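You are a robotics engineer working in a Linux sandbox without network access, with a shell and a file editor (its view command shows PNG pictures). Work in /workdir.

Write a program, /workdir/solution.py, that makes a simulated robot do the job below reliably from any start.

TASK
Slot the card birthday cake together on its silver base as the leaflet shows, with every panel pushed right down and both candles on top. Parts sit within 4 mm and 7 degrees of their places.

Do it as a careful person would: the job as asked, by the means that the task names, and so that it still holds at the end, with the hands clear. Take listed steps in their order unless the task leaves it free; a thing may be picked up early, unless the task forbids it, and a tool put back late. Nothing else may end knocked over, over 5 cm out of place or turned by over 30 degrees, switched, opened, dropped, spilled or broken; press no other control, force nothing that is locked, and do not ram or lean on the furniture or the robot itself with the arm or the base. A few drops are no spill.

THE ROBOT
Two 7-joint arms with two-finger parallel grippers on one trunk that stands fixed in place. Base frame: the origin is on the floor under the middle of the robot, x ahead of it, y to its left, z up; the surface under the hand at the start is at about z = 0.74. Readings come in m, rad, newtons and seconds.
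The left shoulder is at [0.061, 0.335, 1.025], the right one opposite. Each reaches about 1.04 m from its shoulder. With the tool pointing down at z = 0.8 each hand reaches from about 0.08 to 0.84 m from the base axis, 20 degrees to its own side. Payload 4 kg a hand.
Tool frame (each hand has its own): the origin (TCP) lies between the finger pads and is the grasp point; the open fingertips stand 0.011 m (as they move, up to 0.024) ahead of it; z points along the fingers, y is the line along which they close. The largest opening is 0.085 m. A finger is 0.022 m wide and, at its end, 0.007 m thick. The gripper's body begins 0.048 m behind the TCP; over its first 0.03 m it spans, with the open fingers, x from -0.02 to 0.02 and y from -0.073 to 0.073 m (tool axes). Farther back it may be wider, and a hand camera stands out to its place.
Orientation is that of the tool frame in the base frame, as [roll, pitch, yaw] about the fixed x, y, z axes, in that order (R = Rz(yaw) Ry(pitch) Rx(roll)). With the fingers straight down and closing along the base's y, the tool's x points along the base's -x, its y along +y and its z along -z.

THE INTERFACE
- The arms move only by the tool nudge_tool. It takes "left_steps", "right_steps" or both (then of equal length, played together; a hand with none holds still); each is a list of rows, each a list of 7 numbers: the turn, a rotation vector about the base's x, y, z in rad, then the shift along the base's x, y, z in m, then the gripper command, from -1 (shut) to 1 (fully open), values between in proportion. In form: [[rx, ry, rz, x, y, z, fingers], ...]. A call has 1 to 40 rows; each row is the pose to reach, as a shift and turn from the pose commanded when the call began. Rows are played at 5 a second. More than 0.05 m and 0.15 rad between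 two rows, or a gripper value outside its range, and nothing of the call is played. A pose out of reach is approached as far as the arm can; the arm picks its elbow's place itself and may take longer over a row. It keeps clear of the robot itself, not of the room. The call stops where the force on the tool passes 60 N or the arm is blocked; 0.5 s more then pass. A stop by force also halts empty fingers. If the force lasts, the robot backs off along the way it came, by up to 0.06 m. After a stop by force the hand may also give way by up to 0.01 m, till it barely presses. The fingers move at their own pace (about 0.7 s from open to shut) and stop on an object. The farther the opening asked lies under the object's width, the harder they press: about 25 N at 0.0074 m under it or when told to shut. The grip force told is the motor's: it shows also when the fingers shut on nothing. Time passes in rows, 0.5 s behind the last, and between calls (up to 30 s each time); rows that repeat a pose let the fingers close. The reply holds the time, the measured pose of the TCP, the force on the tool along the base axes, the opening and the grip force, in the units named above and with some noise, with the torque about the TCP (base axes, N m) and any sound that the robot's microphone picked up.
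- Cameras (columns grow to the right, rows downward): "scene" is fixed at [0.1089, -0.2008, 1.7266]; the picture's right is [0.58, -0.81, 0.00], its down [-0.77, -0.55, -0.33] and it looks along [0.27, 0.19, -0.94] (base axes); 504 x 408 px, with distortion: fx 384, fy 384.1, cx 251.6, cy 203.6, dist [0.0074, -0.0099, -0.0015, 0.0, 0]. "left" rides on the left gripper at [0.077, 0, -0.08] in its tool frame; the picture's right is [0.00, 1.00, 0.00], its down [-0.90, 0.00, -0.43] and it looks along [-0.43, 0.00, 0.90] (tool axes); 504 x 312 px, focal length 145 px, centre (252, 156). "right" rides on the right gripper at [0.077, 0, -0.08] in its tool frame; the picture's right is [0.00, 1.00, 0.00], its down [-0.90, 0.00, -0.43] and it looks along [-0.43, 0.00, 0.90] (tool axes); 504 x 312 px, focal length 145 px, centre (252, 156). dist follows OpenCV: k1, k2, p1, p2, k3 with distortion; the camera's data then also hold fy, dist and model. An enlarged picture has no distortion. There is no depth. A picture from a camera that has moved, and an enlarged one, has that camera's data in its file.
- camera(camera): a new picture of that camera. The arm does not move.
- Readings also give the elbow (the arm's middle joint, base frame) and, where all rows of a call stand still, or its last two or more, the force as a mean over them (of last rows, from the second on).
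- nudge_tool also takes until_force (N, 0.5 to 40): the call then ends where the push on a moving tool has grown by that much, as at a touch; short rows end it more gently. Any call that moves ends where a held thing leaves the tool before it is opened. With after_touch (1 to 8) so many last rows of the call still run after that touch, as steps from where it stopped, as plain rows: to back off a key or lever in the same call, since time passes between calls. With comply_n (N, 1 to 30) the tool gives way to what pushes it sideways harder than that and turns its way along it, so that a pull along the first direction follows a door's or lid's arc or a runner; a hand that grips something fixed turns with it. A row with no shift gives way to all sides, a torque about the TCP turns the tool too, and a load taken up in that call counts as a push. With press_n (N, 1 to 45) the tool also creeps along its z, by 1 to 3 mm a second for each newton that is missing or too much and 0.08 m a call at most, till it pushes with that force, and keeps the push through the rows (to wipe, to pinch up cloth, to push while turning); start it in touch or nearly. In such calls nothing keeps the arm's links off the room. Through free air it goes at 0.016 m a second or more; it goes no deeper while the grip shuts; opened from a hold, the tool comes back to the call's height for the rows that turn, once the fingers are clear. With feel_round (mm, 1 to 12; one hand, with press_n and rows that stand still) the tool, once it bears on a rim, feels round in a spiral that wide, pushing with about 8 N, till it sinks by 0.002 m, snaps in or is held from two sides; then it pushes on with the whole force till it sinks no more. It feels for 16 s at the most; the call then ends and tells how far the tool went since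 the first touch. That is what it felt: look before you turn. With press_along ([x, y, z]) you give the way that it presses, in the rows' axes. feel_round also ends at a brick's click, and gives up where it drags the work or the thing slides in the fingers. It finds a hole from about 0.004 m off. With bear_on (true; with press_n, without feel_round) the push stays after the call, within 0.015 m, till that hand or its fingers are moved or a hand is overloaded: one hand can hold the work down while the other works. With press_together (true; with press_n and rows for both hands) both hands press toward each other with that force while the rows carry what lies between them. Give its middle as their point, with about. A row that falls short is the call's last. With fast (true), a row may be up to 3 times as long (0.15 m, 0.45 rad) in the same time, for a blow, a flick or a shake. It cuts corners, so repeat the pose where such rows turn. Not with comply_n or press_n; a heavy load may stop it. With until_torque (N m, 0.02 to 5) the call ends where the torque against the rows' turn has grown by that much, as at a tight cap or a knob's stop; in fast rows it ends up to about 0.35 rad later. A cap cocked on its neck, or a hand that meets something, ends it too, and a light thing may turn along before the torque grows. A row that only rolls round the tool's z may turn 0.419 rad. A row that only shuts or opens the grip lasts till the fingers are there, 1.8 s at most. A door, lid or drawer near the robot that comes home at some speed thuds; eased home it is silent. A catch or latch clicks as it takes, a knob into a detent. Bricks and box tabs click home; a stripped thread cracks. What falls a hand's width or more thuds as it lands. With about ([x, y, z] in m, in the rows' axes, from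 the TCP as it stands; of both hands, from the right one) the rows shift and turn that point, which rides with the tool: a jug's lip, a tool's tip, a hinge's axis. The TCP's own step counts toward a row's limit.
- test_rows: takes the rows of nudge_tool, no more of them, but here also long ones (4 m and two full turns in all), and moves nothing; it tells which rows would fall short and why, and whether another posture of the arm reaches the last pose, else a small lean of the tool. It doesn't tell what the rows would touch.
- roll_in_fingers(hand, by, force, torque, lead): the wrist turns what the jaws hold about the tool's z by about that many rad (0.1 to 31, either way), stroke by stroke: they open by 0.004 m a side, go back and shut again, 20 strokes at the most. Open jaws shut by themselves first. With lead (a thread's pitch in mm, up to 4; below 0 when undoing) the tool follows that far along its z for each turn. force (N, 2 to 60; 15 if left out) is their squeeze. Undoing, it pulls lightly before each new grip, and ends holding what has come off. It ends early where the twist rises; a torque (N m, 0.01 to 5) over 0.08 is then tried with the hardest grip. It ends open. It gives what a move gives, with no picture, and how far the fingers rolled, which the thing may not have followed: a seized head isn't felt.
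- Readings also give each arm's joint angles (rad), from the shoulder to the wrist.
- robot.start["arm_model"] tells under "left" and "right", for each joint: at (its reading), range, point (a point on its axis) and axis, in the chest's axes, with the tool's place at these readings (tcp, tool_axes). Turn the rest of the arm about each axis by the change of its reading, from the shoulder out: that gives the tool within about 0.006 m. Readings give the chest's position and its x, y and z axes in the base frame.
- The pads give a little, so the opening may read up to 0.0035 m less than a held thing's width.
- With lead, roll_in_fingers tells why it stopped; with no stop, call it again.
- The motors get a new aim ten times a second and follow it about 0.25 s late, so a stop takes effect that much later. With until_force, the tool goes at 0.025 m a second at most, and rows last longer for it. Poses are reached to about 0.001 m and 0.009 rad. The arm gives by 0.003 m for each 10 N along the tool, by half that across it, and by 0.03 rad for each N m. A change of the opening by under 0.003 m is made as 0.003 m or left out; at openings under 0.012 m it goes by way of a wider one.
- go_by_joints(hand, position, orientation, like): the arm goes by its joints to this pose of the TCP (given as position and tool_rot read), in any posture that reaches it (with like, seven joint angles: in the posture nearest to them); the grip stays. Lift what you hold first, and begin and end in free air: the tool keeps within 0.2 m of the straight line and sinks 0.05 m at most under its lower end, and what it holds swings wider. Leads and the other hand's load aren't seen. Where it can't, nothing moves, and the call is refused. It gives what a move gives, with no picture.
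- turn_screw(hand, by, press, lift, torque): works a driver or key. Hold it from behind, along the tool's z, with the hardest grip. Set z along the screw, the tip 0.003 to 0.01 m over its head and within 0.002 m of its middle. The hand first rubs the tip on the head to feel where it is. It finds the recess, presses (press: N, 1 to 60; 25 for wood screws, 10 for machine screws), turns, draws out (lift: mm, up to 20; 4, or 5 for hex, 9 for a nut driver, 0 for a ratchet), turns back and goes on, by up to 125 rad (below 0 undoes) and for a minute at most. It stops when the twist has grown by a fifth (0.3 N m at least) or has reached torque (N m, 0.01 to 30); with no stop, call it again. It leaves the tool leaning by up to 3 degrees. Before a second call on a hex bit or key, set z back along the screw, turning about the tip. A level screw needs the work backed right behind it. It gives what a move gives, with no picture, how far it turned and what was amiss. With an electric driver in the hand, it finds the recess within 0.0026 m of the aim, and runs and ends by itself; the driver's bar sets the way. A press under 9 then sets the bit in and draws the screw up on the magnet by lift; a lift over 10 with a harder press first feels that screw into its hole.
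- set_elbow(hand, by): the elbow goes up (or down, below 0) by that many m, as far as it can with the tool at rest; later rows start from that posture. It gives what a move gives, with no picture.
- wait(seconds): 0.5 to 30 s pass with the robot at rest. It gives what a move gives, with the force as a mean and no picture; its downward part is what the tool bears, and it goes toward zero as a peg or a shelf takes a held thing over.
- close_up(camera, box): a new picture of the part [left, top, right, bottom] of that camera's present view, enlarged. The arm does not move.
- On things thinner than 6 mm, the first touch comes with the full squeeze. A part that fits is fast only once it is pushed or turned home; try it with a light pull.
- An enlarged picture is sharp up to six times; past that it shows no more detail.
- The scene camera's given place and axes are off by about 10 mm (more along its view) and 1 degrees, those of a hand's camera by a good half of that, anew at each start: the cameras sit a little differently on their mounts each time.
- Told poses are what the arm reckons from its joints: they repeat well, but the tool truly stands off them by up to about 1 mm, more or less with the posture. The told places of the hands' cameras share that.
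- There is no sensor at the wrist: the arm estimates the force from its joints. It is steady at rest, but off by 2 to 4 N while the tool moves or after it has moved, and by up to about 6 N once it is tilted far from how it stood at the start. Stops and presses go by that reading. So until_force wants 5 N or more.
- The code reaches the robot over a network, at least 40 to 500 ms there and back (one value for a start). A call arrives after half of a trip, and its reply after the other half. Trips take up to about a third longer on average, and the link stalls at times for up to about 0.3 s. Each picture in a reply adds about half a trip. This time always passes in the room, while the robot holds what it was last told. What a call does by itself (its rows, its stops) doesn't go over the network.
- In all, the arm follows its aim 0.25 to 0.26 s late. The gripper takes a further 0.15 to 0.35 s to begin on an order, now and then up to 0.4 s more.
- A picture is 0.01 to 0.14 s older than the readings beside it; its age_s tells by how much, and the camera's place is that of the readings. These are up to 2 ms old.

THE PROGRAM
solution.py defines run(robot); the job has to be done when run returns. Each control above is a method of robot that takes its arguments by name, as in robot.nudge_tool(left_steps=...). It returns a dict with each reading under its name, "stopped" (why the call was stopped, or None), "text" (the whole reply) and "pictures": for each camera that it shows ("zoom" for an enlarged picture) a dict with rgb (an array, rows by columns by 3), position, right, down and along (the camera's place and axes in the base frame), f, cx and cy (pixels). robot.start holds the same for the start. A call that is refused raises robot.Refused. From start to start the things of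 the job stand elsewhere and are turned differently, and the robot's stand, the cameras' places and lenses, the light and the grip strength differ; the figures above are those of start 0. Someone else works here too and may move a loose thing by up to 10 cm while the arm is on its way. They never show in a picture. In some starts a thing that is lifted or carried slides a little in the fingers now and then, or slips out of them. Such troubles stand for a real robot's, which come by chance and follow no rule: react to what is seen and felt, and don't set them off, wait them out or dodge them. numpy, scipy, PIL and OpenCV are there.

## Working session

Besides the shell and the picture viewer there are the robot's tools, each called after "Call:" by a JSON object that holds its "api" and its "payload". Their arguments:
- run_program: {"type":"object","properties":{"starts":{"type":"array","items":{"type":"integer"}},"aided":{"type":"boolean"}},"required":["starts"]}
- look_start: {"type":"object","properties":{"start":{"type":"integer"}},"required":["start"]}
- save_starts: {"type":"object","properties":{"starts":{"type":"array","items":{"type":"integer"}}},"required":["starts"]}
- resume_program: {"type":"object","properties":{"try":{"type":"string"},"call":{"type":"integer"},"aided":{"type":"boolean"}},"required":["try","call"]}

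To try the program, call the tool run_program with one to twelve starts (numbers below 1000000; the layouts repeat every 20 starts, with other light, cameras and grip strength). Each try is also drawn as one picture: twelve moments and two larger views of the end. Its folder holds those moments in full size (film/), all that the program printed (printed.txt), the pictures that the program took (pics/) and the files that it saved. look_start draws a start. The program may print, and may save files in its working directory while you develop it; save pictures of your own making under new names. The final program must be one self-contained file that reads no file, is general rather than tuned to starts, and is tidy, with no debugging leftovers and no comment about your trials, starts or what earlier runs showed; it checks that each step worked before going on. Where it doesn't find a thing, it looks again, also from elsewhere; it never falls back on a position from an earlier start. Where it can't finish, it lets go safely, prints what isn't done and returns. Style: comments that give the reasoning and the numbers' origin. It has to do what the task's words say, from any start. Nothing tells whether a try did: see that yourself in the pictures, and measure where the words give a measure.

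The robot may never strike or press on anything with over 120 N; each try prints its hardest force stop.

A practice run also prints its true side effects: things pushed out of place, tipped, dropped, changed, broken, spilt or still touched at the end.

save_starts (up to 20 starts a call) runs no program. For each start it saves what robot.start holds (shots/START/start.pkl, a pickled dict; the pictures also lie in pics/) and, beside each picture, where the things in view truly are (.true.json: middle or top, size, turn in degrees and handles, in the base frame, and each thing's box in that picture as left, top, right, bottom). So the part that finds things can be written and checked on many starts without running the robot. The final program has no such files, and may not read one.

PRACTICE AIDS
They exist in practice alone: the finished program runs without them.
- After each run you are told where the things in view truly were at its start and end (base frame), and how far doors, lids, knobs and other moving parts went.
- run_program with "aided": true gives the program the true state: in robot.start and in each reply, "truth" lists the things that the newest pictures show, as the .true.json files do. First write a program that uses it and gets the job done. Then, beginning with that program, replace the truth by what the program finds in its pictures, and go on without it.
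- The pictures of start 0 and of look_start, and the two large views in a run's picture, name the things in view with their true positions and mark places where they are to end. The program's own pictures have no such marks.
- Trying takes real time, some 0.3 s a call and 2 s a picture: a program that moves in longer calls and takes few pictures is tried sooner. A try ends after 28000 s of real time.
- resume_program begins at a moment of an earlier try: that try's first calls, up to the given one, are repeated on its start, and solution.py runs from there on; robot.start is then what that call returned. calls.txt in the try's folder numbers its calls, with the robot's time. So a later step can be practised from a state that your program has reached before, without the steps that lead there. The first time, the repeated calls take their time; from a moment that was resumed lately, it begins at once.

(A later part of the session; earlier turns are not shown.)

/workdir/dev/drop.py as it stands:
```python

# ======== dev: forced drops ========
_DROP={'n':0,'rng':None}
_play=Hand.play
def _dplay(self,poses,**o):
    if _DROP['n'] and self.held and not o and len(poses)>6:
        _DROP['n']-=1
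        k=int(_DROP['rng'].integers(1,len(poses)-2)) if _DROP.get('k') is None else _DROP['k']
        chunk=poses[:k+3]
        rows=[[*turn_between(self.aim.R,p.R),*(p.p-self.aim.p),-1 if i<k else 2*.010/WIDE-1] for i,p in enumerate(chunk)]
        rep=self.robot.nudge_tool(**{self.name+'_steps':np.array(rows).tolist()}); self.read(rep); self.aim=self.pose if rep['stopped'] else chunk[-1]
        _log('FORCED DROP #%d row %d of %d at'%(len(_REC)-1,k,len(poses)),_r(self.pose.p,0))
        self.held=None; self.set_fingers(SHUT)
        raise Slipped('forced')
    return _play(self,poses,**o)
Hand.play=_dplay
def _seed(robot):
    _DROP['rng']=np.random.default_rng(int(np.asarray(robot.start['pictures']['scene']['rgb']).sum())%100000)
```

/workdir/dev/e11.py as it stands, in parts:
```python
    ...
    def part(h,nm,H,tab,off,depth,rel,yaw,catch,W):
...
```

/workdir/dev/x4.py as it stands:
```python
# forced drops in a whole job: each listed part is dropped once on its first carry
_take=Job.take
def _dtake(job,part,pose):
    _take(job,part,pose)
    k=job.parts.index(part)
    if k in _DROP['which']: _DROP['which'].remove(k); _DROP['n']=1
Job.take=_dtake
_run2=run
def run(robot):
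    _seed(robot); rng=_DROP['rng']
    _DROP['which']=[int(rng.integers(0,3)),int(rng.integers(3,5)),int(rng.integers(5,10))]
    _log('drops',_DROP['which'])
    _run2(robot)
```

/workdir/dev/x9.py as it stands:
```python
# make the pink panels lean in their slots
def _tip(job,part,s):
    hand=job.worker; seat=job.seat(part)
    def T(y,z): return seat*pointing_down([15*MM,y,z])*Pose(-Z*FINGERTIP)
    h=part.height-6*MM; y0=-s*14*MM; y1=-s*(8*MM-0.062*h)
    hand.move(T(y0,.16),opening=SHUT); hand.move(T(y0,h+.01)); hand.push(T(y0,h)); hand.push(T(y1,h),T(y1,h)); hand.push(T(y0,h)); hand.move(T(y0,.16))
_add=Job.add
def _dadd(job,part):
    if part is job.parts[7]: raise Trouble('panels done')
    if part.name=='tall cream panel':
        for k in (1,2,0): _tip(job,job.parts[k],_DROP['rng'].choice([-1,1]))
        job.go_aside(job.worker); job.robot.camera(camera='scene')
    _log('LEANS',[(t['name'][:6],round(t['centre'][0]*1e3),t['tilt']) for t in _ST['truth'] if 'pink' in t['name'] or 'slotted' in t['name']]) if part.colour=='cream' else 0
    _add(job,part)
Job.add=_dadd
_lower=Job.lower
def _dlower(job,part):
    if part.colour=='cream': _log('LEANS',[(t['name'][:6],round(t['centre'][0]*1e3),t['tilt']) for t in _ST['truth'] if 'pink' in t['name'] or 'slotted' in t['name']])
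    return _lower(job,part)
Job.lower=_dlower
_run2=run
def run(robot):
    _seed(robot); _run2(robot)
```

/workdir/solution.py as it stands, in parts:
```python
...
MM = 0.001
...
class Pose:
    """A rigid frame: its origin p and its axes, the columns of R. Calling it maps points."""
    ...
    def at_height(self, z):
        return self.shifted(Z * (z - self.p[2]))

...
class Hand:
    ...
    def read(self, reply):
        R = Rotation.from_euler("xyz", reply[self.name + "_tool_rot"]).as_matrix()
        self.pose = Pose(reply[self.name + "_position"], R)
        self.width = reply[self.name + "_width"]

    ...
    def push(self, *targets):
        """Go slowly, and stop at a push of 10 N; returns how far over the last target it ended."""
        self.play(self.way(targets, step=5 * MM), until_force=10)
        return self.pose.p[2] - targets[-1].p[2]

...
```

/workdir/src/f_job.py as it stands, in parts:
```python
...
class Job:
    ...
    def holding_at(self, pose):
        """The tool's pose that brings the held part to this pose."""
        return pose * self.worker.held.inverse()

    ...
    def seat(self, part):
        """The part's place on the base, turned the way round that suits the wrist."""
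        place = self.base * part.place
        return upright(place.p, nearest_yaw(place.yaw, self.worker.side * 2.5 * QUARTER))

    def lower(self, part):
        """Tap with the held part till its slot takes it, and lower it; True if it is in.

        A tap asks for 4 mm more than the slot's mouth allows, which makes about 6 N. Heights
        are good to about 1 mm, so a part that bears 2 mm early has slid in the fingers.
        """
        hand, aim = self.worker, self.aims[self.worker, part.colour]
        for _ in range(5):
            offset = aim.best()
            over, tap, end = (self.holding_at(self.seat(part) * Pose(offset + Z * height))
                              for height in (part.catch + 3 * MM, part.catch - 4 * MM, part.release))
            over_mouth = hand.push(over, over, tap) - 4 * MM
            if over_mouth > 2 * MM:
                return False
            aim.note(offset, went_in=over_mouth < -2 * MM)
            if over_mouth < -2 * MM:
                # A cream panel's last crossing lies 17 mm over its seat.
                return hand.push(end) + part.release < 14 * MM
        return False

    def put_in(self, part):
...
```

Call:
{"api": "run_program", "payload": {"starts": [21,32,37], "aided": true}}

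```text
start 21: the program ran to its end; ended at 357 s after 215 calls; force stops 0; side effects: none; picture: runs/049_start21/film.png
truly, at the start (base frame, m): low pink card panel middle [0.328, 0.305, 0.771], turned -90.0 degrees; medium pink card panel middle [0.497, 0.305, 0.785], turned -90.0 degrees; tall pink card panel middle [0.553, 0.305, 0.798], turned -90.0 degrees; medium pink card panel middle [0.441, 0.305, 0.785], turned -90.0 degrees; low pink card panel middle [0.384, 0.305, 0.771], turned -90.0 degrees; low cream card panel middle [0.384, -0.275, 0.767], turned -90.0 degrees; medium cream card panel middle [0.44, -0.275, 0.781], turned -90.0 degrees; tall cream card panel middle [0.552, -0.275, 0.794], turned -90.0 degrees; medium cream card panel middle [0.496, -0.275, 0.781], turned -90.0 degrees; low cream card panel middle [0.328, -0.275, 0.767], turned -90.0 degrees; card candle middle [0.325, 0.055, 0.777], turned -90.0 degrees; card candle middle [0.325, -0.025, 0.777], turned -90.0 degrees; slotted silver base middle [0.465, 0.015, 0.756], turned -90.0 degrees; blue project board middle [0.44, 0.015, 0.751], turned -90.0 degrees; birthday cake leaflet middle [0.76, 0.061, 0.873], turned -88.0 degrees
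truly, at the end (base frame, m): low pink card panel middle [0.405, 0.015, 0.774], turned -90.0 degrees; medium pink card panel middle [0.493, 0.016, 0.788], turned -90.0 degrees; tall pink card panel middle [0.463, 0.016, 0.801], turned -89.0 degrees; medium pink card panel middle [0.433, 0.016, 0.788], turned -90.0 degrees; low pink card panel middle [0.521, 0.015, 0.774], turned -90.0 degrees; low cream card panel middle [0.384, -0.275, 0.767], turned -90.0 degrees; medium cream card panel middle [0.44, -0.275, 0.781], turned -90.0 degrees; tall cream card panel middle [0.463, 0.015, 0.806], turned 0.0 degrees; medium cream card panel middle [0.463, 0.045, 0.793], turned 0.0 degrees; low cream card panel middle [0.328, -0.275, 0.767], turned -90.0 degrees; card candle middle [0.325, 0.055, 0.777], turned -90.0 degrees; card candle middle [0.325, -0.025, 0.777], turned -90.0 degrees; slotted silver base middle [0.463, 0.015, 0.756], turned -90.0 degrees; blue project board middle [0.44, 0.015, 0.751], turned -90.0 degrees; birthday cake leaflet middle [0.76, 0.061, 0.873], turned -88.0 degrees
The cake is not finished: panels done.
Not put in: medium cream panel, low cream panel, low cream panel, candle, candle

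start 32: the program ran to its end; ended at 345 s after 207 calls; force stops 0; side effects: none; picture: runs/049_start32/film.png
truly, at the start (base frame, m): low pink card panel middle [0.378, 0.405, 0.771], turned -90.0 degrees; medium pink card panel middle [0.547, 0.405, 0.785], turned -90.0 degrees; tall pink card panel middle [0.603, 0.405, 0.798], turned -90.0 degrees; medium pink card panel middle [0.491, 0.405, 0.785], turned -90.0 degrees; low pink card panel middle [0.434, 0.405, 0.771], turned -90.0 degrees; low cream card panel middle [0.434, -0.175, 0.767], turned -90.0 degrees; medium cream card panel middle [0.49, -0.175, 0.781], turned -90.0 degrees; tall cream card panel middle [0.602, -0.175, 0.794], turned -90.0 degrees; medium cream card panel middle [0.546, -0.175, 0.781], turned -90.0 degrees; low cream card panel middle [0.378, -0.175, 0.767], turned -90.0 degrees; card candle middle [0.375, 0.155, 0.777], turned -90.0 degrees; card candle middle [0.375, 0.075, 0.777], turned -90.0 degrees; slotted silver base middle [0.515, 0.115, 0.756], turned -90.0 degrees; blue project board middle [0.49, 0.115, 0.751], turned -90.0 degrees; birthday cake leaflet middle [0.806, 0.152, 0.873], turned -85.0 degrees
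truly, at the end (base frame, m): low pink card panel middle [0.456, 0.115, 0.774], turned -90.0 degrees; medium pink card panel middle [0.544, 0.115, 0.788], turned -90.0 degrees; tall pink card panel middle [0.514, 0.115, 0.801], turned -90.0 degrees; medium pink card panel middle [0.484, 0.115, 0.788], turned -90.0 degrees; low pink card panel middle [0.572, 0.115, 0.774], turned -90.0 degrees; low cream card panel middle [0.434, -0.175, 0.767], turned -90.0 degrees; medium cream card panel middle [0.49, -0.175, 0.781], turned -90.0 degrees; tall cream card panel middle [0.514, 0.115, 0.806], turned 0.0 degrees; medium cream card panel middle [0.514, 0.145, 0.793], turned 0.0 degrees; low cream card panel middle [0.378, -0.175, 0.767], turned -90.0 degrees; card candle middle [0.375, 0.155, 0.777], turned -90.0 degrees; card candle middle [0.375, 0.075, 0.777], turned -90.0 degrees; slotted silver base middle [0.515, 0.115, 0.756], turned -90.0 degrees; blue project board middle [0.49, 0.115, 0.751], turned -90.0 degrees; birthday cake leaflet middle [0.806, 0.152, 0.873], turned -85.0 degrees
The cake is not finished: panels done.
Not put in: medium cream panel, low cream panel, low cream panel, candle, candle

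start 37: the program ran to its end; ended at 430 s after 207 calls; force stops 0; side effects: none; picture: runs/049_start37/film.png
truly, at the start (base frame, m): low pink card panel middle [0.428, 0.355, 0.771], turned -90.0 degrees; medium pink card panel middle [0.597, 0.355, 0.785], turned -90.0 degrees; tall pink card panel middle [0.653, 0.355, 0.798], turned -90.0 degrees; medium pink card panel middle [0.541, 0.355, 0.785], turned -90.0 degrees; low pink card panel middle [0.484, 0.355, 0.771], turned -90.0 degrees; low cream card panel middle [0.484, -0.225, 0.767], turned -90.0 degrees; medium cream card panel middle [0.54, -0.225, 0.781], turned -90.0 degrees; tall cream card panel middle [0.652, -0.225, 0.794], turned -90.0 degrees; medium cream card panel middle [0.596, -0.225, 0.781], turned -90.0 degrees; low cream card panel middle [0.428, -0.225, 0.767], turned -90.0 degrees; card candle middle [0.425, 0.105, 0.777], turned -90.0 degrees; slotted silver base middle [0.565, 0.065, 0.756], turned -90.0 degrees; blue project board middle [0.54, 0.065, 0.751], turned -90.0 degrees
truly, at the end (base frame, m): low pink card panel middle [0.507, 0.066, 0.774], turned -90.0 degrees; medium pink card panel middle [0.595, 0.066, 0.788], turned -90.0 degrees; tall pink card panel middle [0.565, 0.066, 0.801], turned -90.0 degrees; medium pink card panel middle [0.535, 0.066, 0.788], turned -90.0 degrees; low pink card panel middle [0.623, 0.066, 0.774], turned -90.0 degrees; low cream card panel middle [0.484, -0.225, 0.767], turned -90.0 degrees; medium cream card panel middle [0.54, -0.225, 0.781], turned -90.0 degrees; tall cream card panel middle [0.565, 0.066, 0.806], turned 0.0 degrees; medium cream card panel middle [0.565, 0.096, 0.793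], turned 0.0 degrees; low cream card panel middle [0.428, -0.225, 0.767], turned -90.0 degrees; card candle middle [0.425, 0.105, 0.777], turned -90.0 degrees; card candle middle [0.425, 0.025, 0.777], turned -90.0 degrees; slotted silver base middle [0.565, 0.065, 0.756], turned -90.0 degrees; birthday cake leaflet middle [0.859, -0.023, 0.873], turned -95.0 degrees; blue project board middle [0.54, 0.065, 0.751], turned -90.0 degrees
The cake is not finished: panels done.
Not put in: medium cream panel, low cream panel, low cream panel, candle, candle
```

```bash
cd /workdir && for r in 21 32 37; do grep -E "LEANS|note|lower .*cream|push short" runs/049_start$r/log.txt | awk '/LEANS/{on=1} on' | head -7 | cut -c8-170; done
```

```text
LEANS [('low pi', 407, 0), ('medium', 494, 3), ('tall p', 467, 3), ('medium', 435, 0), ('low pi', 523, 0), ('slotte', 465, 0)]
#171 push short 0.1 lat [-0.16, 0.31] F [-2.0, -0.9, 3.2]  
LEANS [('low pi', 407, 0), ('medium', 494, 3), ('tall p', 467, 3), ('medium', 435, 0), ('low pi', 523, 0), ('slotte', 465, 0)]
#177 push short -0.6 lat [-0.15, 0.24] F [-1.3, -1.4, 2.9]  
#177 note [0.0, 0.0] True 
#178 push short 35.5 lat [0.58, -0.16] F [0.1, -1.1, 0.6] stop 
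#178 lower tall cream panel False 
LEANS [('low pi', 457, 0), ('medium', 545, 0), ('tall p', 515, 0), ('medium', 485, 0), ('low pi', 573, 0), ('slotte', 515, 0)]
#171 push short -0.7 lat [-0.24, 0.14] F [-0.5, -0.4, 0.1]  
LEANS [('low pi', 457, 0), ('medium', 545, 0), ('tall p', 515, 0), ('medium', 485, 0), ('low pi', 573, 0), ('slotte', 515, 0)]
#177 push short -0.3 lat [0.11, 0.42] F [-0.7, 0.7, -1.8]  
#177 note [0.0, 0.0] True 
#178 push short -0.1 lat [0.01, -0.18] F [-0.5, -0.8, -0.5]  
#178 lower tall cream panel True 
LEANS [('low pi', 506, 0), ('medium', 593, 3), ('tall p', 566, 3), ('medium', 533, 3), ('low pi', 622, 0), ('slotte', 564, 0)]
#171 push short -0.2 lat [0.32, 0.16] F [2.5, -0.2, 1.0]  
LEANS [('low pi', 506, 0), ('medium', 593, 3), ('tall p', 566, 3), ('medium', 533, 3), ('low pi', 622, 0), ('slotte', 564, 0)]
#177 push short -0.1 lat [0.19, -0.01] F [0.1, 0.5, 0.9]  
#177 note [0.0, 0.0] True 
#178 push short 0.0 lat [-0.11, -0.11] F [0.9, 0.7, -0.6]  
#178 lower tall cream panel True 
```

```bash
cd /workdir && python - <<'P'
def sub(path, old, new):
    s=open(path).read(); assert s.count(old)==1,(path,old,s.count(old)); open(path,'w').write(s.replace(old,new))
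f='src/f_job.py'
sub(f,'''            over, tap, end = (self.holding_at(self.seat(part) * Pose(offset + Z * height))
                              for height in (part.catch + 3 * MM, part.catch - 4 * MM, part.release))
''','''            over, tap = (self.holding_at(self.seat(part) * Pose(offset + Z * (part.catch + height)))
                         for height in (3 * MM, -4 * MM))
''')
sub(f,'''                # A cream panel's last crossing lies 17 mm over its seat.
                return hand.push(end) + part.release < 14 * MM
        return False
''','''                return self.sink(part, offset)
        return False

    def sink(self, part, offset):
        """Slide the part down its slot; True if it got past the last crossing, 17 mm over its seat.

        A pink panel can lean by 3 degrees, which puts it 2 mm beside a cream one's slit. So where
        the part sticks, it is raised a little and tried to both sides.
        """
        hand = self.worker
        for along, rise in ((0, 0), (2 * MM, 4 * MM), (-2 * MM, 4 * MM)):
            end = self.holding_at(self.seat(part) * Pose(offset + X * along + Z * part.release))
            way = [end.at_height(hand.aim.p[2] + rise)] if rise else []
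            if hand.push(*way, end) + part.release < 14 * MM:
                return True
        return False
''')
P
cat src/*.py dev/wrap.py dev/drop.py dev/x9.py > solution.py; python -c "import ast;ast.parse(open('solution.py').read())"
```

```text
(no output)
```

Call:
{"api": "run_program", "payload": {"starts": [21,22,23], "aided": true}}

```text
start 21: the program ran to its end; ended at 352 s after 209 calls; force stops 0; side effects: none; picture: runs/050_start21/film.png
truly, at the start (base frame, m): low pink card panel middle [0.328, 0.305, 0.771], turned -90.0 degrees; medium pink card panel middle [0.497, 0.305, 0.785], turned -90.0 degrees; tall pink card panel middle [0.553, 0.305, 0.798], turned -90.0 degrees; medium pink card panel middle [0.441, 0.305, 0.785], turned -90.0 degrees; low pink card panel middle [0.384, 0.305, 0.771], turned -90.0 degrees; low cream card panel middle [0.384, -0.275, 0.767], turned -90.0 degrees; medium cream card panel middle [0.44, -0.275, 0.781], turned -90.0 degrees; tall cream card panel middle [0.552, -0.275, 0.794], turned -90.0 degrees; medium cream card panel middle [0.496, -0.275, 0.781], turned -90.0 degrees; low cream card panel middle [0.328, -0.275, 0.767], turned -90.0 degrees; card candle middle [0.325, 0.055, 0.777], turned -90.0 degrees; card candle middle [0.325, -0.025, 0.777], turned -90.0 degrees; slotted silver base middle [0.465, 0.015, 0.756], turned -90.0 degrees; blue project board middle [0.44, 0.015, 0.751], turned -90.0 degrees; birthday cake leaflet middle [0.76, 0.061, 0.873], turned -88.0 degrees
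truly, at the end (base frame, m): low pink card panel middle [0.406, 0.015, 0.774], turned -90.0 degrees; medium pink card panel middle [0.494, 0.015, 0.788], turned -90.0 degrees; tall pink card panel middle [0.464, 0.015, 0.801], turned -90.0 degrees; medium pink card panel middle [0.434, 0.015, 0.788], turned -90.0 degrees; low pink card panel middle [0.522, 0.015, 0.774], turned -90.0 degrees; low cream card panel middle [0.384, -0.275, 0.767], turned -90.0 degrees; medium cream card panel middle [0.44, -0.275, 0.781], turned -90.0 degrees; tall cream card panel middle [0.464, 0.015, 0.806], turned 0.0 degrees; medium cream card panel middle [0.464, 0.045, 0.793], turned 0.0 degrees; low cream card panel middle [0.328, -0.275, 0.767], turned -90.0 degrees; card candle middle [0.325, 0.055, 0.777], turned -90.0 degrees; card candle middle [0.325, -0.025, 0.777], turned -90.0 degrees; slotted silver base middle [0.464, 0.015, 0.756], turned -90.0 degrees; blue project board middle [0.44, 0.015, 0.751], turned -90.0 degrees; birthday cake leaflet middle [0.76, 0.061, 0.873], turned -88.0 degrees
The cake is not finished: panels done.
Not put in: medium cream panel, low cream panel, low cream panel, candle, candle

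start 22: the program ran to its end; ended at 366 s after 212 calls; force stops 0; side effects: none; picture: runs/050_start22/film.png
truly, at the start (base frame, m): low pink card panel middle [0.328, 0.305, 0.771], turned -90.0 degrees; medium pink card panel middle [0.497, 0.305, 0.785], turned -90.0 degrees; tall pink card panel middle [0.553, 0.305, 0.798], turned -90.0 degrees; medium pink card panel middle [0.441, 0.305, 0.785], turned -90.0 degrees; low pink card panel middle [0.384, 0.305, 0.771], turned -90.0 degrees; low cream card panel middle [0.384, -0.275, 0.767], turned -90.0 degrees; medium cream card panel middle [0.44, -0.275, 0.781], turned -90.0 degrees; tall cream card panel middle [0.552, -0.275, 0.794], turned -90.0 degrees; medium cream card panel middle [0.496, -0.275, 0.781], turned -90.0 degrees; low cream card panel middle [0.328, -0.275, 0.767], turned -90.0 degrees; card candle middle [0.325, 0.055, 0.777], turned -90.0 degrees; card candle middle [0.325, -0.025, 0.777], turned -90.0 degrees; birthday cake leaflet middle [0.751, -0.097, 0.873], turned -83.0 degrees; slotted silver base middle [0.465, 0.015, 0.756], turned -90.0 degrees; blue project board middle [0.44, 0.015, 0.751], turned -90.0 degrees
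truly, at the end (base frame, m): low pink card panel middle [0.405, 0.016, 0.774], turned -90.0 degrees; medium pink card panel middle [0.493, 0.015, 0.788], turned -90.0 degrees; tall pink card panel middle [0.463, 0.016, 0.801], turned -90.0 degrees; medium pink card panel middle [0.433, 0.016, 0.788], turned -90.0 degrees; low pink card panel middle [0.521, 0.015, 0.774], turned -90.0 degrees; low cream card panel middle [0.384, -0.275, 0.767], turned -90.0 degrees; medium cream card panel middle [0.44, -0.275, 0.781], turned -90.0 degrees; tall cream card panel middle [0.463, 0.016, 0.806], turned 0.0 degrees; medium cream card panel middle [0.463, 0.046, 0.793], turned 0.0 degrees; low cream card panel middle [0.328, -0.275, 0.767], turned -90.0 degrees; card candle middle [0.325, 0.055, 0.777], turned -90.0 degrees; card candle middle [0.325, -0.025, 0.777], turned -90.0 degrees; birthday cake leaflet middle [0.751, -0.097, 0.873], turned -83.0 degrees; slotted silver base middle [0.463, 0.015, 0.756], turned -90.0 degrees; blue project board middle [0.44, 0.015, 0.751], turned -90.0 degrees
The cake is not finished: panels done.
Not put in: medium cream panel, low cream panel, low cream panel, candle, candle

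start 23: the program ran to its end; ended at 355 s after 210 calls; force stops 0; side effects: none; picture: runs/050_start23/film.png
truly, at the start (base frame, m): low pink card panel middle [0.328, 0.305, 0.771], turned -90.0 degrees; medium pink card panel middle [0.497, 0.305, 0.785], turned -90.0 degrees; tall pink card panel middle [0.553, 0.305, 0.798], turned -90.0 degrees; medium pink card panel middle [0.441, 0.305, 0.785], turned -90.0 degrees; low pink card panel middle [0.384, 0.305, 0.771], turned -90.0 degrees; low cream card panel middle [0.384, -0.275, 0.767], turned -90.0 degrees; medium cream card panel middle [0.44, -0.275, 0.781], turned -90.0 degrees; tall cream card panel middle [0.552, -0.275, 0.794], turned -90.0 degrees; medium cream card panel middle [0.496, -0.275, 0.781], turned -90.0 degrees; low cream card panel middle [0.328, -0.275, 0.767], turned -90.0 degrees; card candle middle [0.325, 0.055, 0.777], turned -90.0 degrees; card candle middle [0.325, -0.025, 0.777], turned -90.0 degrees; slotted silver base middle [0.465, 0.015, 0.756], turned -90.0 degrees; blue project board middle [0.44, 0.015, 0.751], turned -90.0 degrees; birthday cake leaflet middle [0.747, -0.069, 0.873], turned -98.0 degrees
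truly, at the end (base frame, m): low pink card panel middle [0.405, 0.015, 0.774], turned -90.0 degrees; medium pink card panel middle [0.493, 0.015, 0.788], turned -90.0 degrees; tall pink card panel middle [0.463, 0.015, 0.801], turned -90.0 degrees; medium pink card panel middle [0.433, 0.015, 0.788], turned -90.0 degrees; low pink card panel middle [0.521, 0.015, 0.774], turned -90.0 degrees; low cream card panel middle [0.384, -0.275, 0.767], turned -90.0 degrees; medium cream card panel middle [0.44, -0.275, 0.781], turned -90.0 degrees; tall cream card panel middle [0.462, 0.015, 0.806], turned 0.0 degrees; medium cream card panel middle [0.462, 0.045, 0.793], turned 0.0 degrees; low cream card panel middle [0.328, -0.275, 0.767], turned -90.0 degrees; card candle middle [0.325, 0.055, 0.777], turned -90.0 degrees; card candle middle [0.325, -0.025, 0.777], turned -90.0 degrees; birthday cake leaflet middle [0.747, -0.069, 0.873], turned -98.0 degrees; slotted silver base middle [0.463, 0.015, 0.756], turned -90.0 degrees; blue project board middle [0.44, 0.015, 0.751], turned -90.0 degrees
The cake is not finished: panels done.
Not put in: medium cream panel, low cream panel, low cream panel, candle, candle
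```

```bash
cd /workdir && for r in 21 22 23; do grep -E "LEANS|note|lower .*cream|push short" runs/050_start$r/log.txt | awk '/LEANS/{n++} n==2' | head -9 | cut -c8-130; done; cat src/*.py dev/wrap.py dev/drop.py dev/x4.py > solution.py; sed -i 's/_DROP\[.which.\]=\[int(rng.integers(0,3)),int(rng.integers(3,5)),int(rng.integers(5,10))\]/_DROP["which"]=sorted((5+rng.choice(5,2,replace=False)).tolist())/' solution.py; tail -6 solution.py
```

```text
LEANS [('low pi', 407, 0), ('medium', 495, 0), ('tall p', 467, 3), ('medium', 435, 0), ('low pi', 523, 0), ('slotte', 465, 
#177 push short 0.5 lat [-0.26, -0.17] F [-1.5, -1.6, 3.6]  
#177 note [0.0, 0.0] True 
#178 push short 35.2 lat [1.04, -0.07] F [0.2, -0.7, 0.2] stop 
#179 push short 36.8 lat [-0.16, 0.14] F [-1.2, 1.6, 0.5] stop 
#180 push short -0.2 lat [-1.16, 0.13] F [-0.9, -0.3, 2.7]  
#180 lower tall cream panel True 
#185 push short 5.7 lat [-1.0, -1.26] F [-0.5, -1.3, 2.6] stop 
LEANS [('low pi', 405, 0), ('medium', 493, 0), ('tall p', 465, 3), ('medium', 433, 0), ('low pi', 521, 0), ('slotte', 463, 
#182 push short -0.3 lat [0.13, -0.02] F [-0.3, 1.0, 0.3]  
#182 note [0.0, 0.0] True 
#183 push short 0.2 lat [-0.08, -0.21] F [0.0, -0.5, 1.1]  
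#183 lower tall cream panel True 
#188 push short 5.8 lat [-0.2, 0.09] F [0.0, -0.6, 2.5] stop 
LEANS [('low pi', 406, 0), ('medium', 494, 0), ('tall p', 467, 3), ('medium', 434, 0), ('low pi', 522, 0), ('slotte', 464, 
#179 push short 0.3 lat [0.12, 0.17] F [-0.4, 0.1, 2.2]  
#179 note [0.0, 0.0] True 
#180 push short 35.9 lat [1.36, 0.07] F [-0.3, -0.4, 1.4] stop 
#181 push short 0.5 lat [-1.08, -0.14] F [-0.2, 0.6, 1.8]  
#181 lower tall cream panel True 
#186 push short 5.3 lat [-0.05, -0.94] F [0.8, -0.6, 1.6] stop 
_run2=run
def run(robot):
    _seed(robot); rng=_DROP['rng']
    _DROP["which"]=sorted((5+rng.choice(5,2,replace=False)).tolist())
    _log('drops',_DROP['which'])
    _run2(robot)
```

Call:
{"api": "run_program", "payload": {"starts": [40,44,45,47,51,52], "aided": true}}

```text
start 40: the program ran to its end; ended at 1977 s after 1157 calls; force stops 0; side effects: none; picture: runs/051_start40/film.png
truly, at the start (base frame, m): low pink card panel middle [0.378, 0.255, 0.771], turned -90.0 degrees; medium pink card panel middle [0.547, 0.255, 0.785], turned -90.0 degrees; tall pink card panel middle [0.603, 0.255, 0.798], turned -90.0 degrees; medium pink card panel middle [0.491, 0.255, 0.785], turned -90.0 degrees; low pink card panel middle [0.434, 0.255, 0.771], turned -90.0 degrees; low cream card panel middle [0.434, -0.325, 0.767], turned -90.0 degrees; medium cream card panel middle [0.49, -0.325, 0.781], turned -90.0 degrees; tall cream card panel middle [0.602, -0.325, 0.794], turned -90.0 degrees; medium cream card panel middle [0.546, -0.325, 0.781], turned -90.0 degrees; low cream card panel middle [0.378, -0.325, 0.767], turned -90.0 degrees; card candle middle [0.375, 0.005, 0.777], turned -90.0 degrees; card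 candle middle [0.375, -0.075, 0.777], turned -90.0 degrees; slotted silver base middle [0.515, -0.035, 0.756], turned -90.0 degrees; blue project board middle [0.49, -0.035, 0.751], turned -90.0 degrees; birthday cake leaflet middle [0.793, -0.01, 0.873], turned -95.0 degrees
truly, at the end (base frame, m): low pink card panel middle [0.458, -0.034, 0.774], turned -90.0 degrees; medium pink card panel middle [0.546, -0.034, 0.788], turned -90.0 degrees; tall pink card panel middle [0.516, -0.034, 0.801], turned -90.0 degrees; medium pink card panel middle [0.486, -0.034, 0.788], turned -90.0 degrees; low pink card panel middle [0.574, -0.034, 0.774], turned -90.0 degrees; low cream card panel middle [0.49, -0.109, 0.779], turned -32.0 degrees; medium cream card panel middle [0.516, -0.004, 0.793], turned 0.0 degrees; tall cream card panel middle [0.516, -0.034, 0.806], turned 0.0 degrees; medium cream card panel middle [0.516, -0.064, 0.793], turned 0.0 degrees; low cream card panel middle [0.515, 0.024, 0.779], turned 0.0 degrees; card candle middle [0.375, 0.005, 0.777], turned -90.0 degrees; card candle middle [0.375, -0.075, 0.777], turned -90.0 degrees; slotted silver base middle [0.516, -0.034, 0.756], turned -90.0 degrees; blue project board middle [0.49, -0.035, 0.751], turned -90.0 degrees; birthday cake leaflet middle [0.793, -0.01, 0.873], turned -95.0 degrees
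The cake is not finished: the low cream panel was not found.
Not put in: low cream panel, candle, candle

start 44: the program ran to its end; ended at 1474 s after 757 calls; force stops 0; side effects: none; picture: runs/051_start44/film.png
truly, at the start (base frame, m): low pink card panel middle [0.278, 0.355, 0.771], turned -90.0 degrees; medium pink card panel middle [0.447, 0.355, 0.785], turned -90.0 degrees; tall pink card panel middle [0.503, 0.355, 0.798], turned -90.0 degrees; medium pink card panel middle [0.391, 0.355, 0.785], turned -90.0 degrees; low pink card panel middle [0.334, 0.355, 0.771], turned -90.0 degrees; low cream card panel middle [0.334, -0.225, 0.767], turned -90.0 degrees; medium cream card panel middle [0.39, -0.225, 0.781], turned -90.0 degrees; tall cream card panel middle [0.502, -0.225, 0.794], turned -90.0 degrees; medium cream card panel middle [0.446, -0.225, 0.781], turned -90.0 degrees; low cream card panel middle [0.278, -0.225, 0.767], turned -90.0 degrees; card candle middle [0.275, 0.105, 0.777], turned -90.0 degrees; card candle middle [0.275, 0.025, 0.777], turned -90.0 degrees; slotted silver base middle [0.415, 0.065, 0.756], turned -90.0 degrees; blue project board middle [0.39, 0.065, 0.751], turned -90.0 degrees; birthday cake leaflet middle [0.684, 0.133, 0.873], turned -90.0 degrees
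truly, at the end (base frame, m): low pink card panel middle [0.355, 0.079, 0.774], turned -89.0 degrees; medium pink card panel middle [0.443, 0.08, 0.788], turned -90.0 degrees; tall pink card panel middle [0.413, 0.08, 0.801], turned -90.0 degrees; medium pink card panel middle [0.383, 0.079, 0.788], turned -90.0 degrees; low pink card panel middle [0.471, 0.08, 0.774], turned -89.0 degrees; low cream card panel middle [0.412, 0.137, 0.779], turned 0.0 degrees; medium cream card panel middle [0.413, 0.049, 0.793], turned 0.0 degrees; tall cream card panel middle [0.413, 0.079, 0.806], turned 0.0 degrees; medium cream card panel middle [0.413, 0.109, 0.793], turned 0.0 degrees; low cream card panel middle [0.414, 0.021, 0.779], turned -180.0 degrees; card candle middle [0.413, 0.095, 0.862], turned -180.0 degrees; card candle middle [0.414, 0.064, 0.862], turned -180.0 degrees; blue project board middle [0.39, 0.065, 0.751], turned -90.0 degrees; slotted silver base middle [0.413, 0.079, 0.756], turned -89.0 degrees; birthday cake leaflet middle [0.684, 0.133, 0.873], turned -90.0 degrees
The cake is built.

start 45: the program ran to its end; ended at 692 s after 401 calls; force stops 0; side effects: none; picture: runs/051_start45/film.png
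truly, at the start (base frame, m): low pink card panel middle [0.278, 0.255, 0.771], turned -90.0 degrees; medium pink card panel middle [0.447, 0.255, 0.785], turned -90.0 degrees; tall pink card panel middle [0.503, 0.255, 0.798], turned -90.0 degrees; medium pink card panel middle [0.391, 0.255, 0.785], turned -90.0 degrees; low pink card panel middle [0.334, 0.255, 0.771], turned -90.0 degrees; low cream card panel middle [0.334, -0.325, 0.767], turned -90.0 degrees; medium cream card panel middle [0.39, -0.325, 0.781], turned -90.0 degrees; tall cream card panel middle [0.502, -0.325, 0.794], turned -90.0 degrees; medium cream card panel middle [0.446, -0.325, 0.781], turned -90.0 degrees; low cream card panel middle [0.278, -0.325, 0.767], turned -90.0 degrees; card candle middle [0.275, 0.005, 0.777], turned -90.0 degrees; card candle middle [0.275, -0.075, 0.777], turned -90.0 degrees; birthday cake leaflet middle [0.688, 0.094, 0.873], turned -94.0 degrees; slotted silver base middle [0.415, -0.035, 0.756], turned -90.0 degrees; blue project board middle [0.39, -0.035, 0.751], turned -90.0 degrees
truly, at the end (base frame, m): low pink card panel middle [0.356, -0.036, 0.774], turned -90.0 degrees; medium pink card panel middle [0.444, -0.034, 0.788], turned -90.0 degrees; tall pink card panel middle [0.414, -0.035, 0.801], turned -90.0 degrees; medium pink card panel middle [0.384, -0.035, 0.788], turned -90.0 degrees; low pink card panel middle [0.472, -0.034, 0.774], turned -90.0 degrees; low cream card panel middle [0.414, -0.093, 0.779], turned 0.0 degrees; medium cream card panel middle [0.414, -0.065, 0.793], turned 1.0 degrees; tall cream card panel middle [0.414, -0.035, 0.806], turned 1.0 degrees; medium cream card panel middle [0.414, -0.005, 0.793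], turned 1.0 degrees; low cream card panel middle [0.414, 0.023, 0.779], turned 0.0 degrees; card candle middle [0.414, -0.05, 0.862], turned -180.0 degrees; card candle middle [0.414, -0.02, 0.862], turned -180.0 degrees; birthday cake leaflet middle [0.688, 0.094, 0.873], turned -94.0 degrees; slotted silver base middle [0.415, -0.035, 0.756], turned -90.0 degrees; blue project board middle [0.39, -0.035, 0.751], turned -90.0 degrees
The cake is built.

start 47: the program ran to its end; ended at 1101 s after 658 calls; force stops 0; side effects: none; picture: runs/051_start47/film.png
truly, at the start (base frame, m): low pink card panel middle [0.428, 0.305, 0.771], turned -90.0 degrees; medium pink card panel middle [0.597, 0.305, 0.785], turned -90.0 degrees; tall pink card panel middle [0.653, 0.305, 0.798], turned -90.0 degrees; medium pink card panel middle [0.541, 0.305, 0.785], turned -90.0 degrees; low pink card panel middle [0.484, 0.305, 0.771], turned -90.0 degrees; low cream card panel middle [0.484, -0.275, 0.767], turned -90.0 degrees; medium cream card panel middle [0.54, -0.275, 0.781], turned -90.0 degrees; tall cream card panel middle [0.652, -0.275, 0.794], turned -90.0 degrees; medium cream card panel middle [0.596, -0.275, 0.781], turned -90.0 degrees; low cream card panel middle [0.428, -0.275, 0.767], turned -90.0 degrees; card candle middle [0.425, 0.055, 0.777], turned -90.0 degrees; card candle middle [0.425, -0.025, 0.777], turned -90.0 degrees; slotted silver base middle [0.565, 0.015, 0.756], turned -90.0 degrees; blue project board middle [0.54, 0.015, 0.751], turned -90.0 degrees; birthday cake leaflet middle [0.851, -0.047, 0.873], turned -95.0 degrees
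truly, at the end (base frame, m): low pink card panel middle [0.506, 0.016, 0.774], turned -90.0 degrees; medium pink card panel middle [0.594, 0.016, 0.788], turned -90.0 degrees; tall pink card panel middle [0.564, 0.016, 0.801], turned -90.0 degrees; medium pink card panel middle [0.534, 0.016, 0.788], turned -90.0 degrees; low pink card panel middle [0.622, 0.015, 0.774], turned -90.0 degrees; low cream card panel middle [0.564, 0.074, 0.779], turned 0.0 degrees; medium cream card panel middle [0.563, -0.014, 0.793], turned 0.0 degrees; tall cream card panel middle [0.564, 0.016, 0.806], turned 0.0 degrees; medium cream card panel middle [0.564, 0.046, 0.793], turned 0.0 degrees; low cream card panel middle [0.55, -0.061, 0.779], turned -8.0 degrees; card candle middle [0.425, 0.055, 0.777], turned -90.0 degrees; card candle middle [0.425, -0.025, 0.777], turned -90.0 degrees; slotted silver base middle [0.564, 0.015, 0.756], turned -90.0 degrees; blue project board middle [0.54, 0.015, 0.751], turned -90.0 degrees; birthday cake leaflet middle [0.851, -0.047, 0.873], turned -95.0 degrees
The cake is not finished: the low cream panel was not found.
Not put in: low cream panel, candle, candle

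start 51: the program ran to its end; ended at 908 s after 478 calls; force stops 0; side effects: none; picture: runs/051_start51/film.png
truly, at the start (base frame, m): low pink card panel middle [0.328, 0.205, 0.771], turned -90.0 degrees; medium pink card panel middle [0.497, 0.205, 0.785], turned -90.0 degrees; tall pink card panel middle [0.553, 0.205, 0.798], turned -90.0 degrees; medium pink card panel middle [0.441, 0.205, 0.785], turned -90.0 degrees; low pink card panel middle [0.384, 0.205, 0.771], turned -90.0 degrees; low cream card panel middle [0.384, -0.375, 0.767], turned -90.0 degrees; medium cream card panel middle [0.44, -0.375, 0.781], turned -90.0 degrees; tall cream card panel middle [0.552, -0.375, 0.794], turned -90.0 degrees; medium cream card panel middle [0.496, -0.375, 0.781], turned -90.0 degrees; low cream card panel middle [0.328, -0.375, 0.767], turned -90.0 degrees; card candle middle [0.325, -0.045, 0.777], turned -90.0 degrees; card candle middle [0.325, -0.125, 0.777], turned -90.0 degrees; slotted silver base middle [0.465, -0.085, 0.756], turned -90.0 degrees; blue project board middle [0.44, -0.085, 0.751], turned -90.0 degrees; birthday cake leaflet middle [0.765, -0.023, 0.873], turned -76.0 degrees
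truly, at the end (base frame, m): low pink card panel middle [0.406, -0.084, 0.774], turned -90.0 degrees; medium pink card panel middle [0.494, -0.085, 0.788], turned -90.0 degrees; tall pink card panel middle [0.464, -0.085, 0.801], turned -90.0 degrees; medium pink card panel middle [0.434, -0.085, 0.788], turned -90.0 degrees; low pink card panel middle [0.522, -0.085, 0.774], turned -90.0 degrees; low cream card panel middle [0.464, -0.027, 0.779], turned -1.0 degrees; medium cream card panel middle [0.464, -0.114, 0.793], turned 180.0 degrees; tall cream card panel middle [0.464, -0.084, 0.806], turned 0.0 degrees; medium cream card panel middle [0.464, -0.055, 0.793], turned 180.0 degrees; low cream card panel middle [0.463, -0.143, 0.779], turned 0.0 degrees; card candle middle [0.464, -0.1, 0.862], turned 180.0 degrees; card candle middle [0.464, -0.07, 0.862], turned 179.0 degrees; slotted silver base middle [0.464, -0.085, 0.756], turned -90.0 degrees; blue project board middle [0.44, -0.085, 0.751], turned -90.0 degrees; birthday cake leaflet middle [0.765, -0.023, 0.873], turned -76.0 degrees
The cake is built.

start 52: the program ran to its end; ended at 826 s after 448 calls; force stops 0; side effects: none; picture: runs/051_start52/film.png
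truly, at the start (base frame, m): low pink card panel middle [0.378, 0.405, 0.771], turned -90.0 degrees; medium pink card panel middle [0.547, 0.405, 0.785], turned -90.0 degrees; tall pink card panel middle [0.603, 0.405, 0.798], turned -90.0 degrees; medium pink card panel middle [0.491, 0.405, 0.785], turned -90.0 degrees; low pink card panel middle [0.434, 0.405, 0.771], turned -90.0 degrees; low cream card panel middle [0.434, -0.175, 0.767], turned -90.0 degrees; medium cream card panel middle [0.49, -0.175, 0.781], turned -90.0 degrees; tall cream card panel middle [0.602, -0.175, 0.794], turned -90.0 degrees; medium cream card panel middle [0.546, -0.175, 0.781], turned -90.0 degrees; low cream card panel middle [0.378, -0.175, 0.767], turned -90.0 degrees; card candle middle [0.375, 0.155, 0.777], turned -90.0 degrees; card candle middle [0.375, 0.075, 0.777], turned -90.0 degrees; slotted silver base middle [0.515, 0.115, 0.756], turned -90.0 degrees; blue project board middle [0.49, 0.115, 0.751], turned -90.0 degrees; birthday cake leaflet middle [0.806, 0.153, 0.873], turned -85.0 degrees
truly, at the end (base frame, m): low pink card panel middle [0.457, 0.114, 0.774], turned -90.0 degrees; medium pink card panel middle [0.545, 0.115, 0.788], turned -90.0 degrees; tall pink card panel middle [0.515, 0.115, 0.801], turned -90.0 degrees; medium pink card panel middle [0.485, 0.114, 0.788], turned -90.0 degrees; low pink card panel middle [0.573, 0.115, 0.774], turned -90.0 degrees; low cream card panel middle [0.514, 0.172, 0.779], turned 0.0 degrees; medium cream card panel middle [0.515, 0.085, 0.793], turned -180.0 degrees; tall cream card panel middle [0.515, 0.115, 0.806], turned 0.0 degrees; medium cream card panel middle [0.515, 0.144, 0.793], turned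 0.0 degrees; low cream card panel middle [0.515, 0.056, 0.779], turned 0.0 degrees; card candle middle [0.515, 0.1, 0.862], turned -180.0 degrees; card candle middle [0.515, 0.13, 0.862], turned -180.0 degrees; slotted silver base middle [0.515, 0.114, 0.756], turned -90.0 degrees; blue project board middle [0.49, 0.115, 0.751], turned -90.0 degrees; birthday cake leaflet middle [0.806, 0.153, 0.873], turned -85.0 degrees
The cake is built.
```

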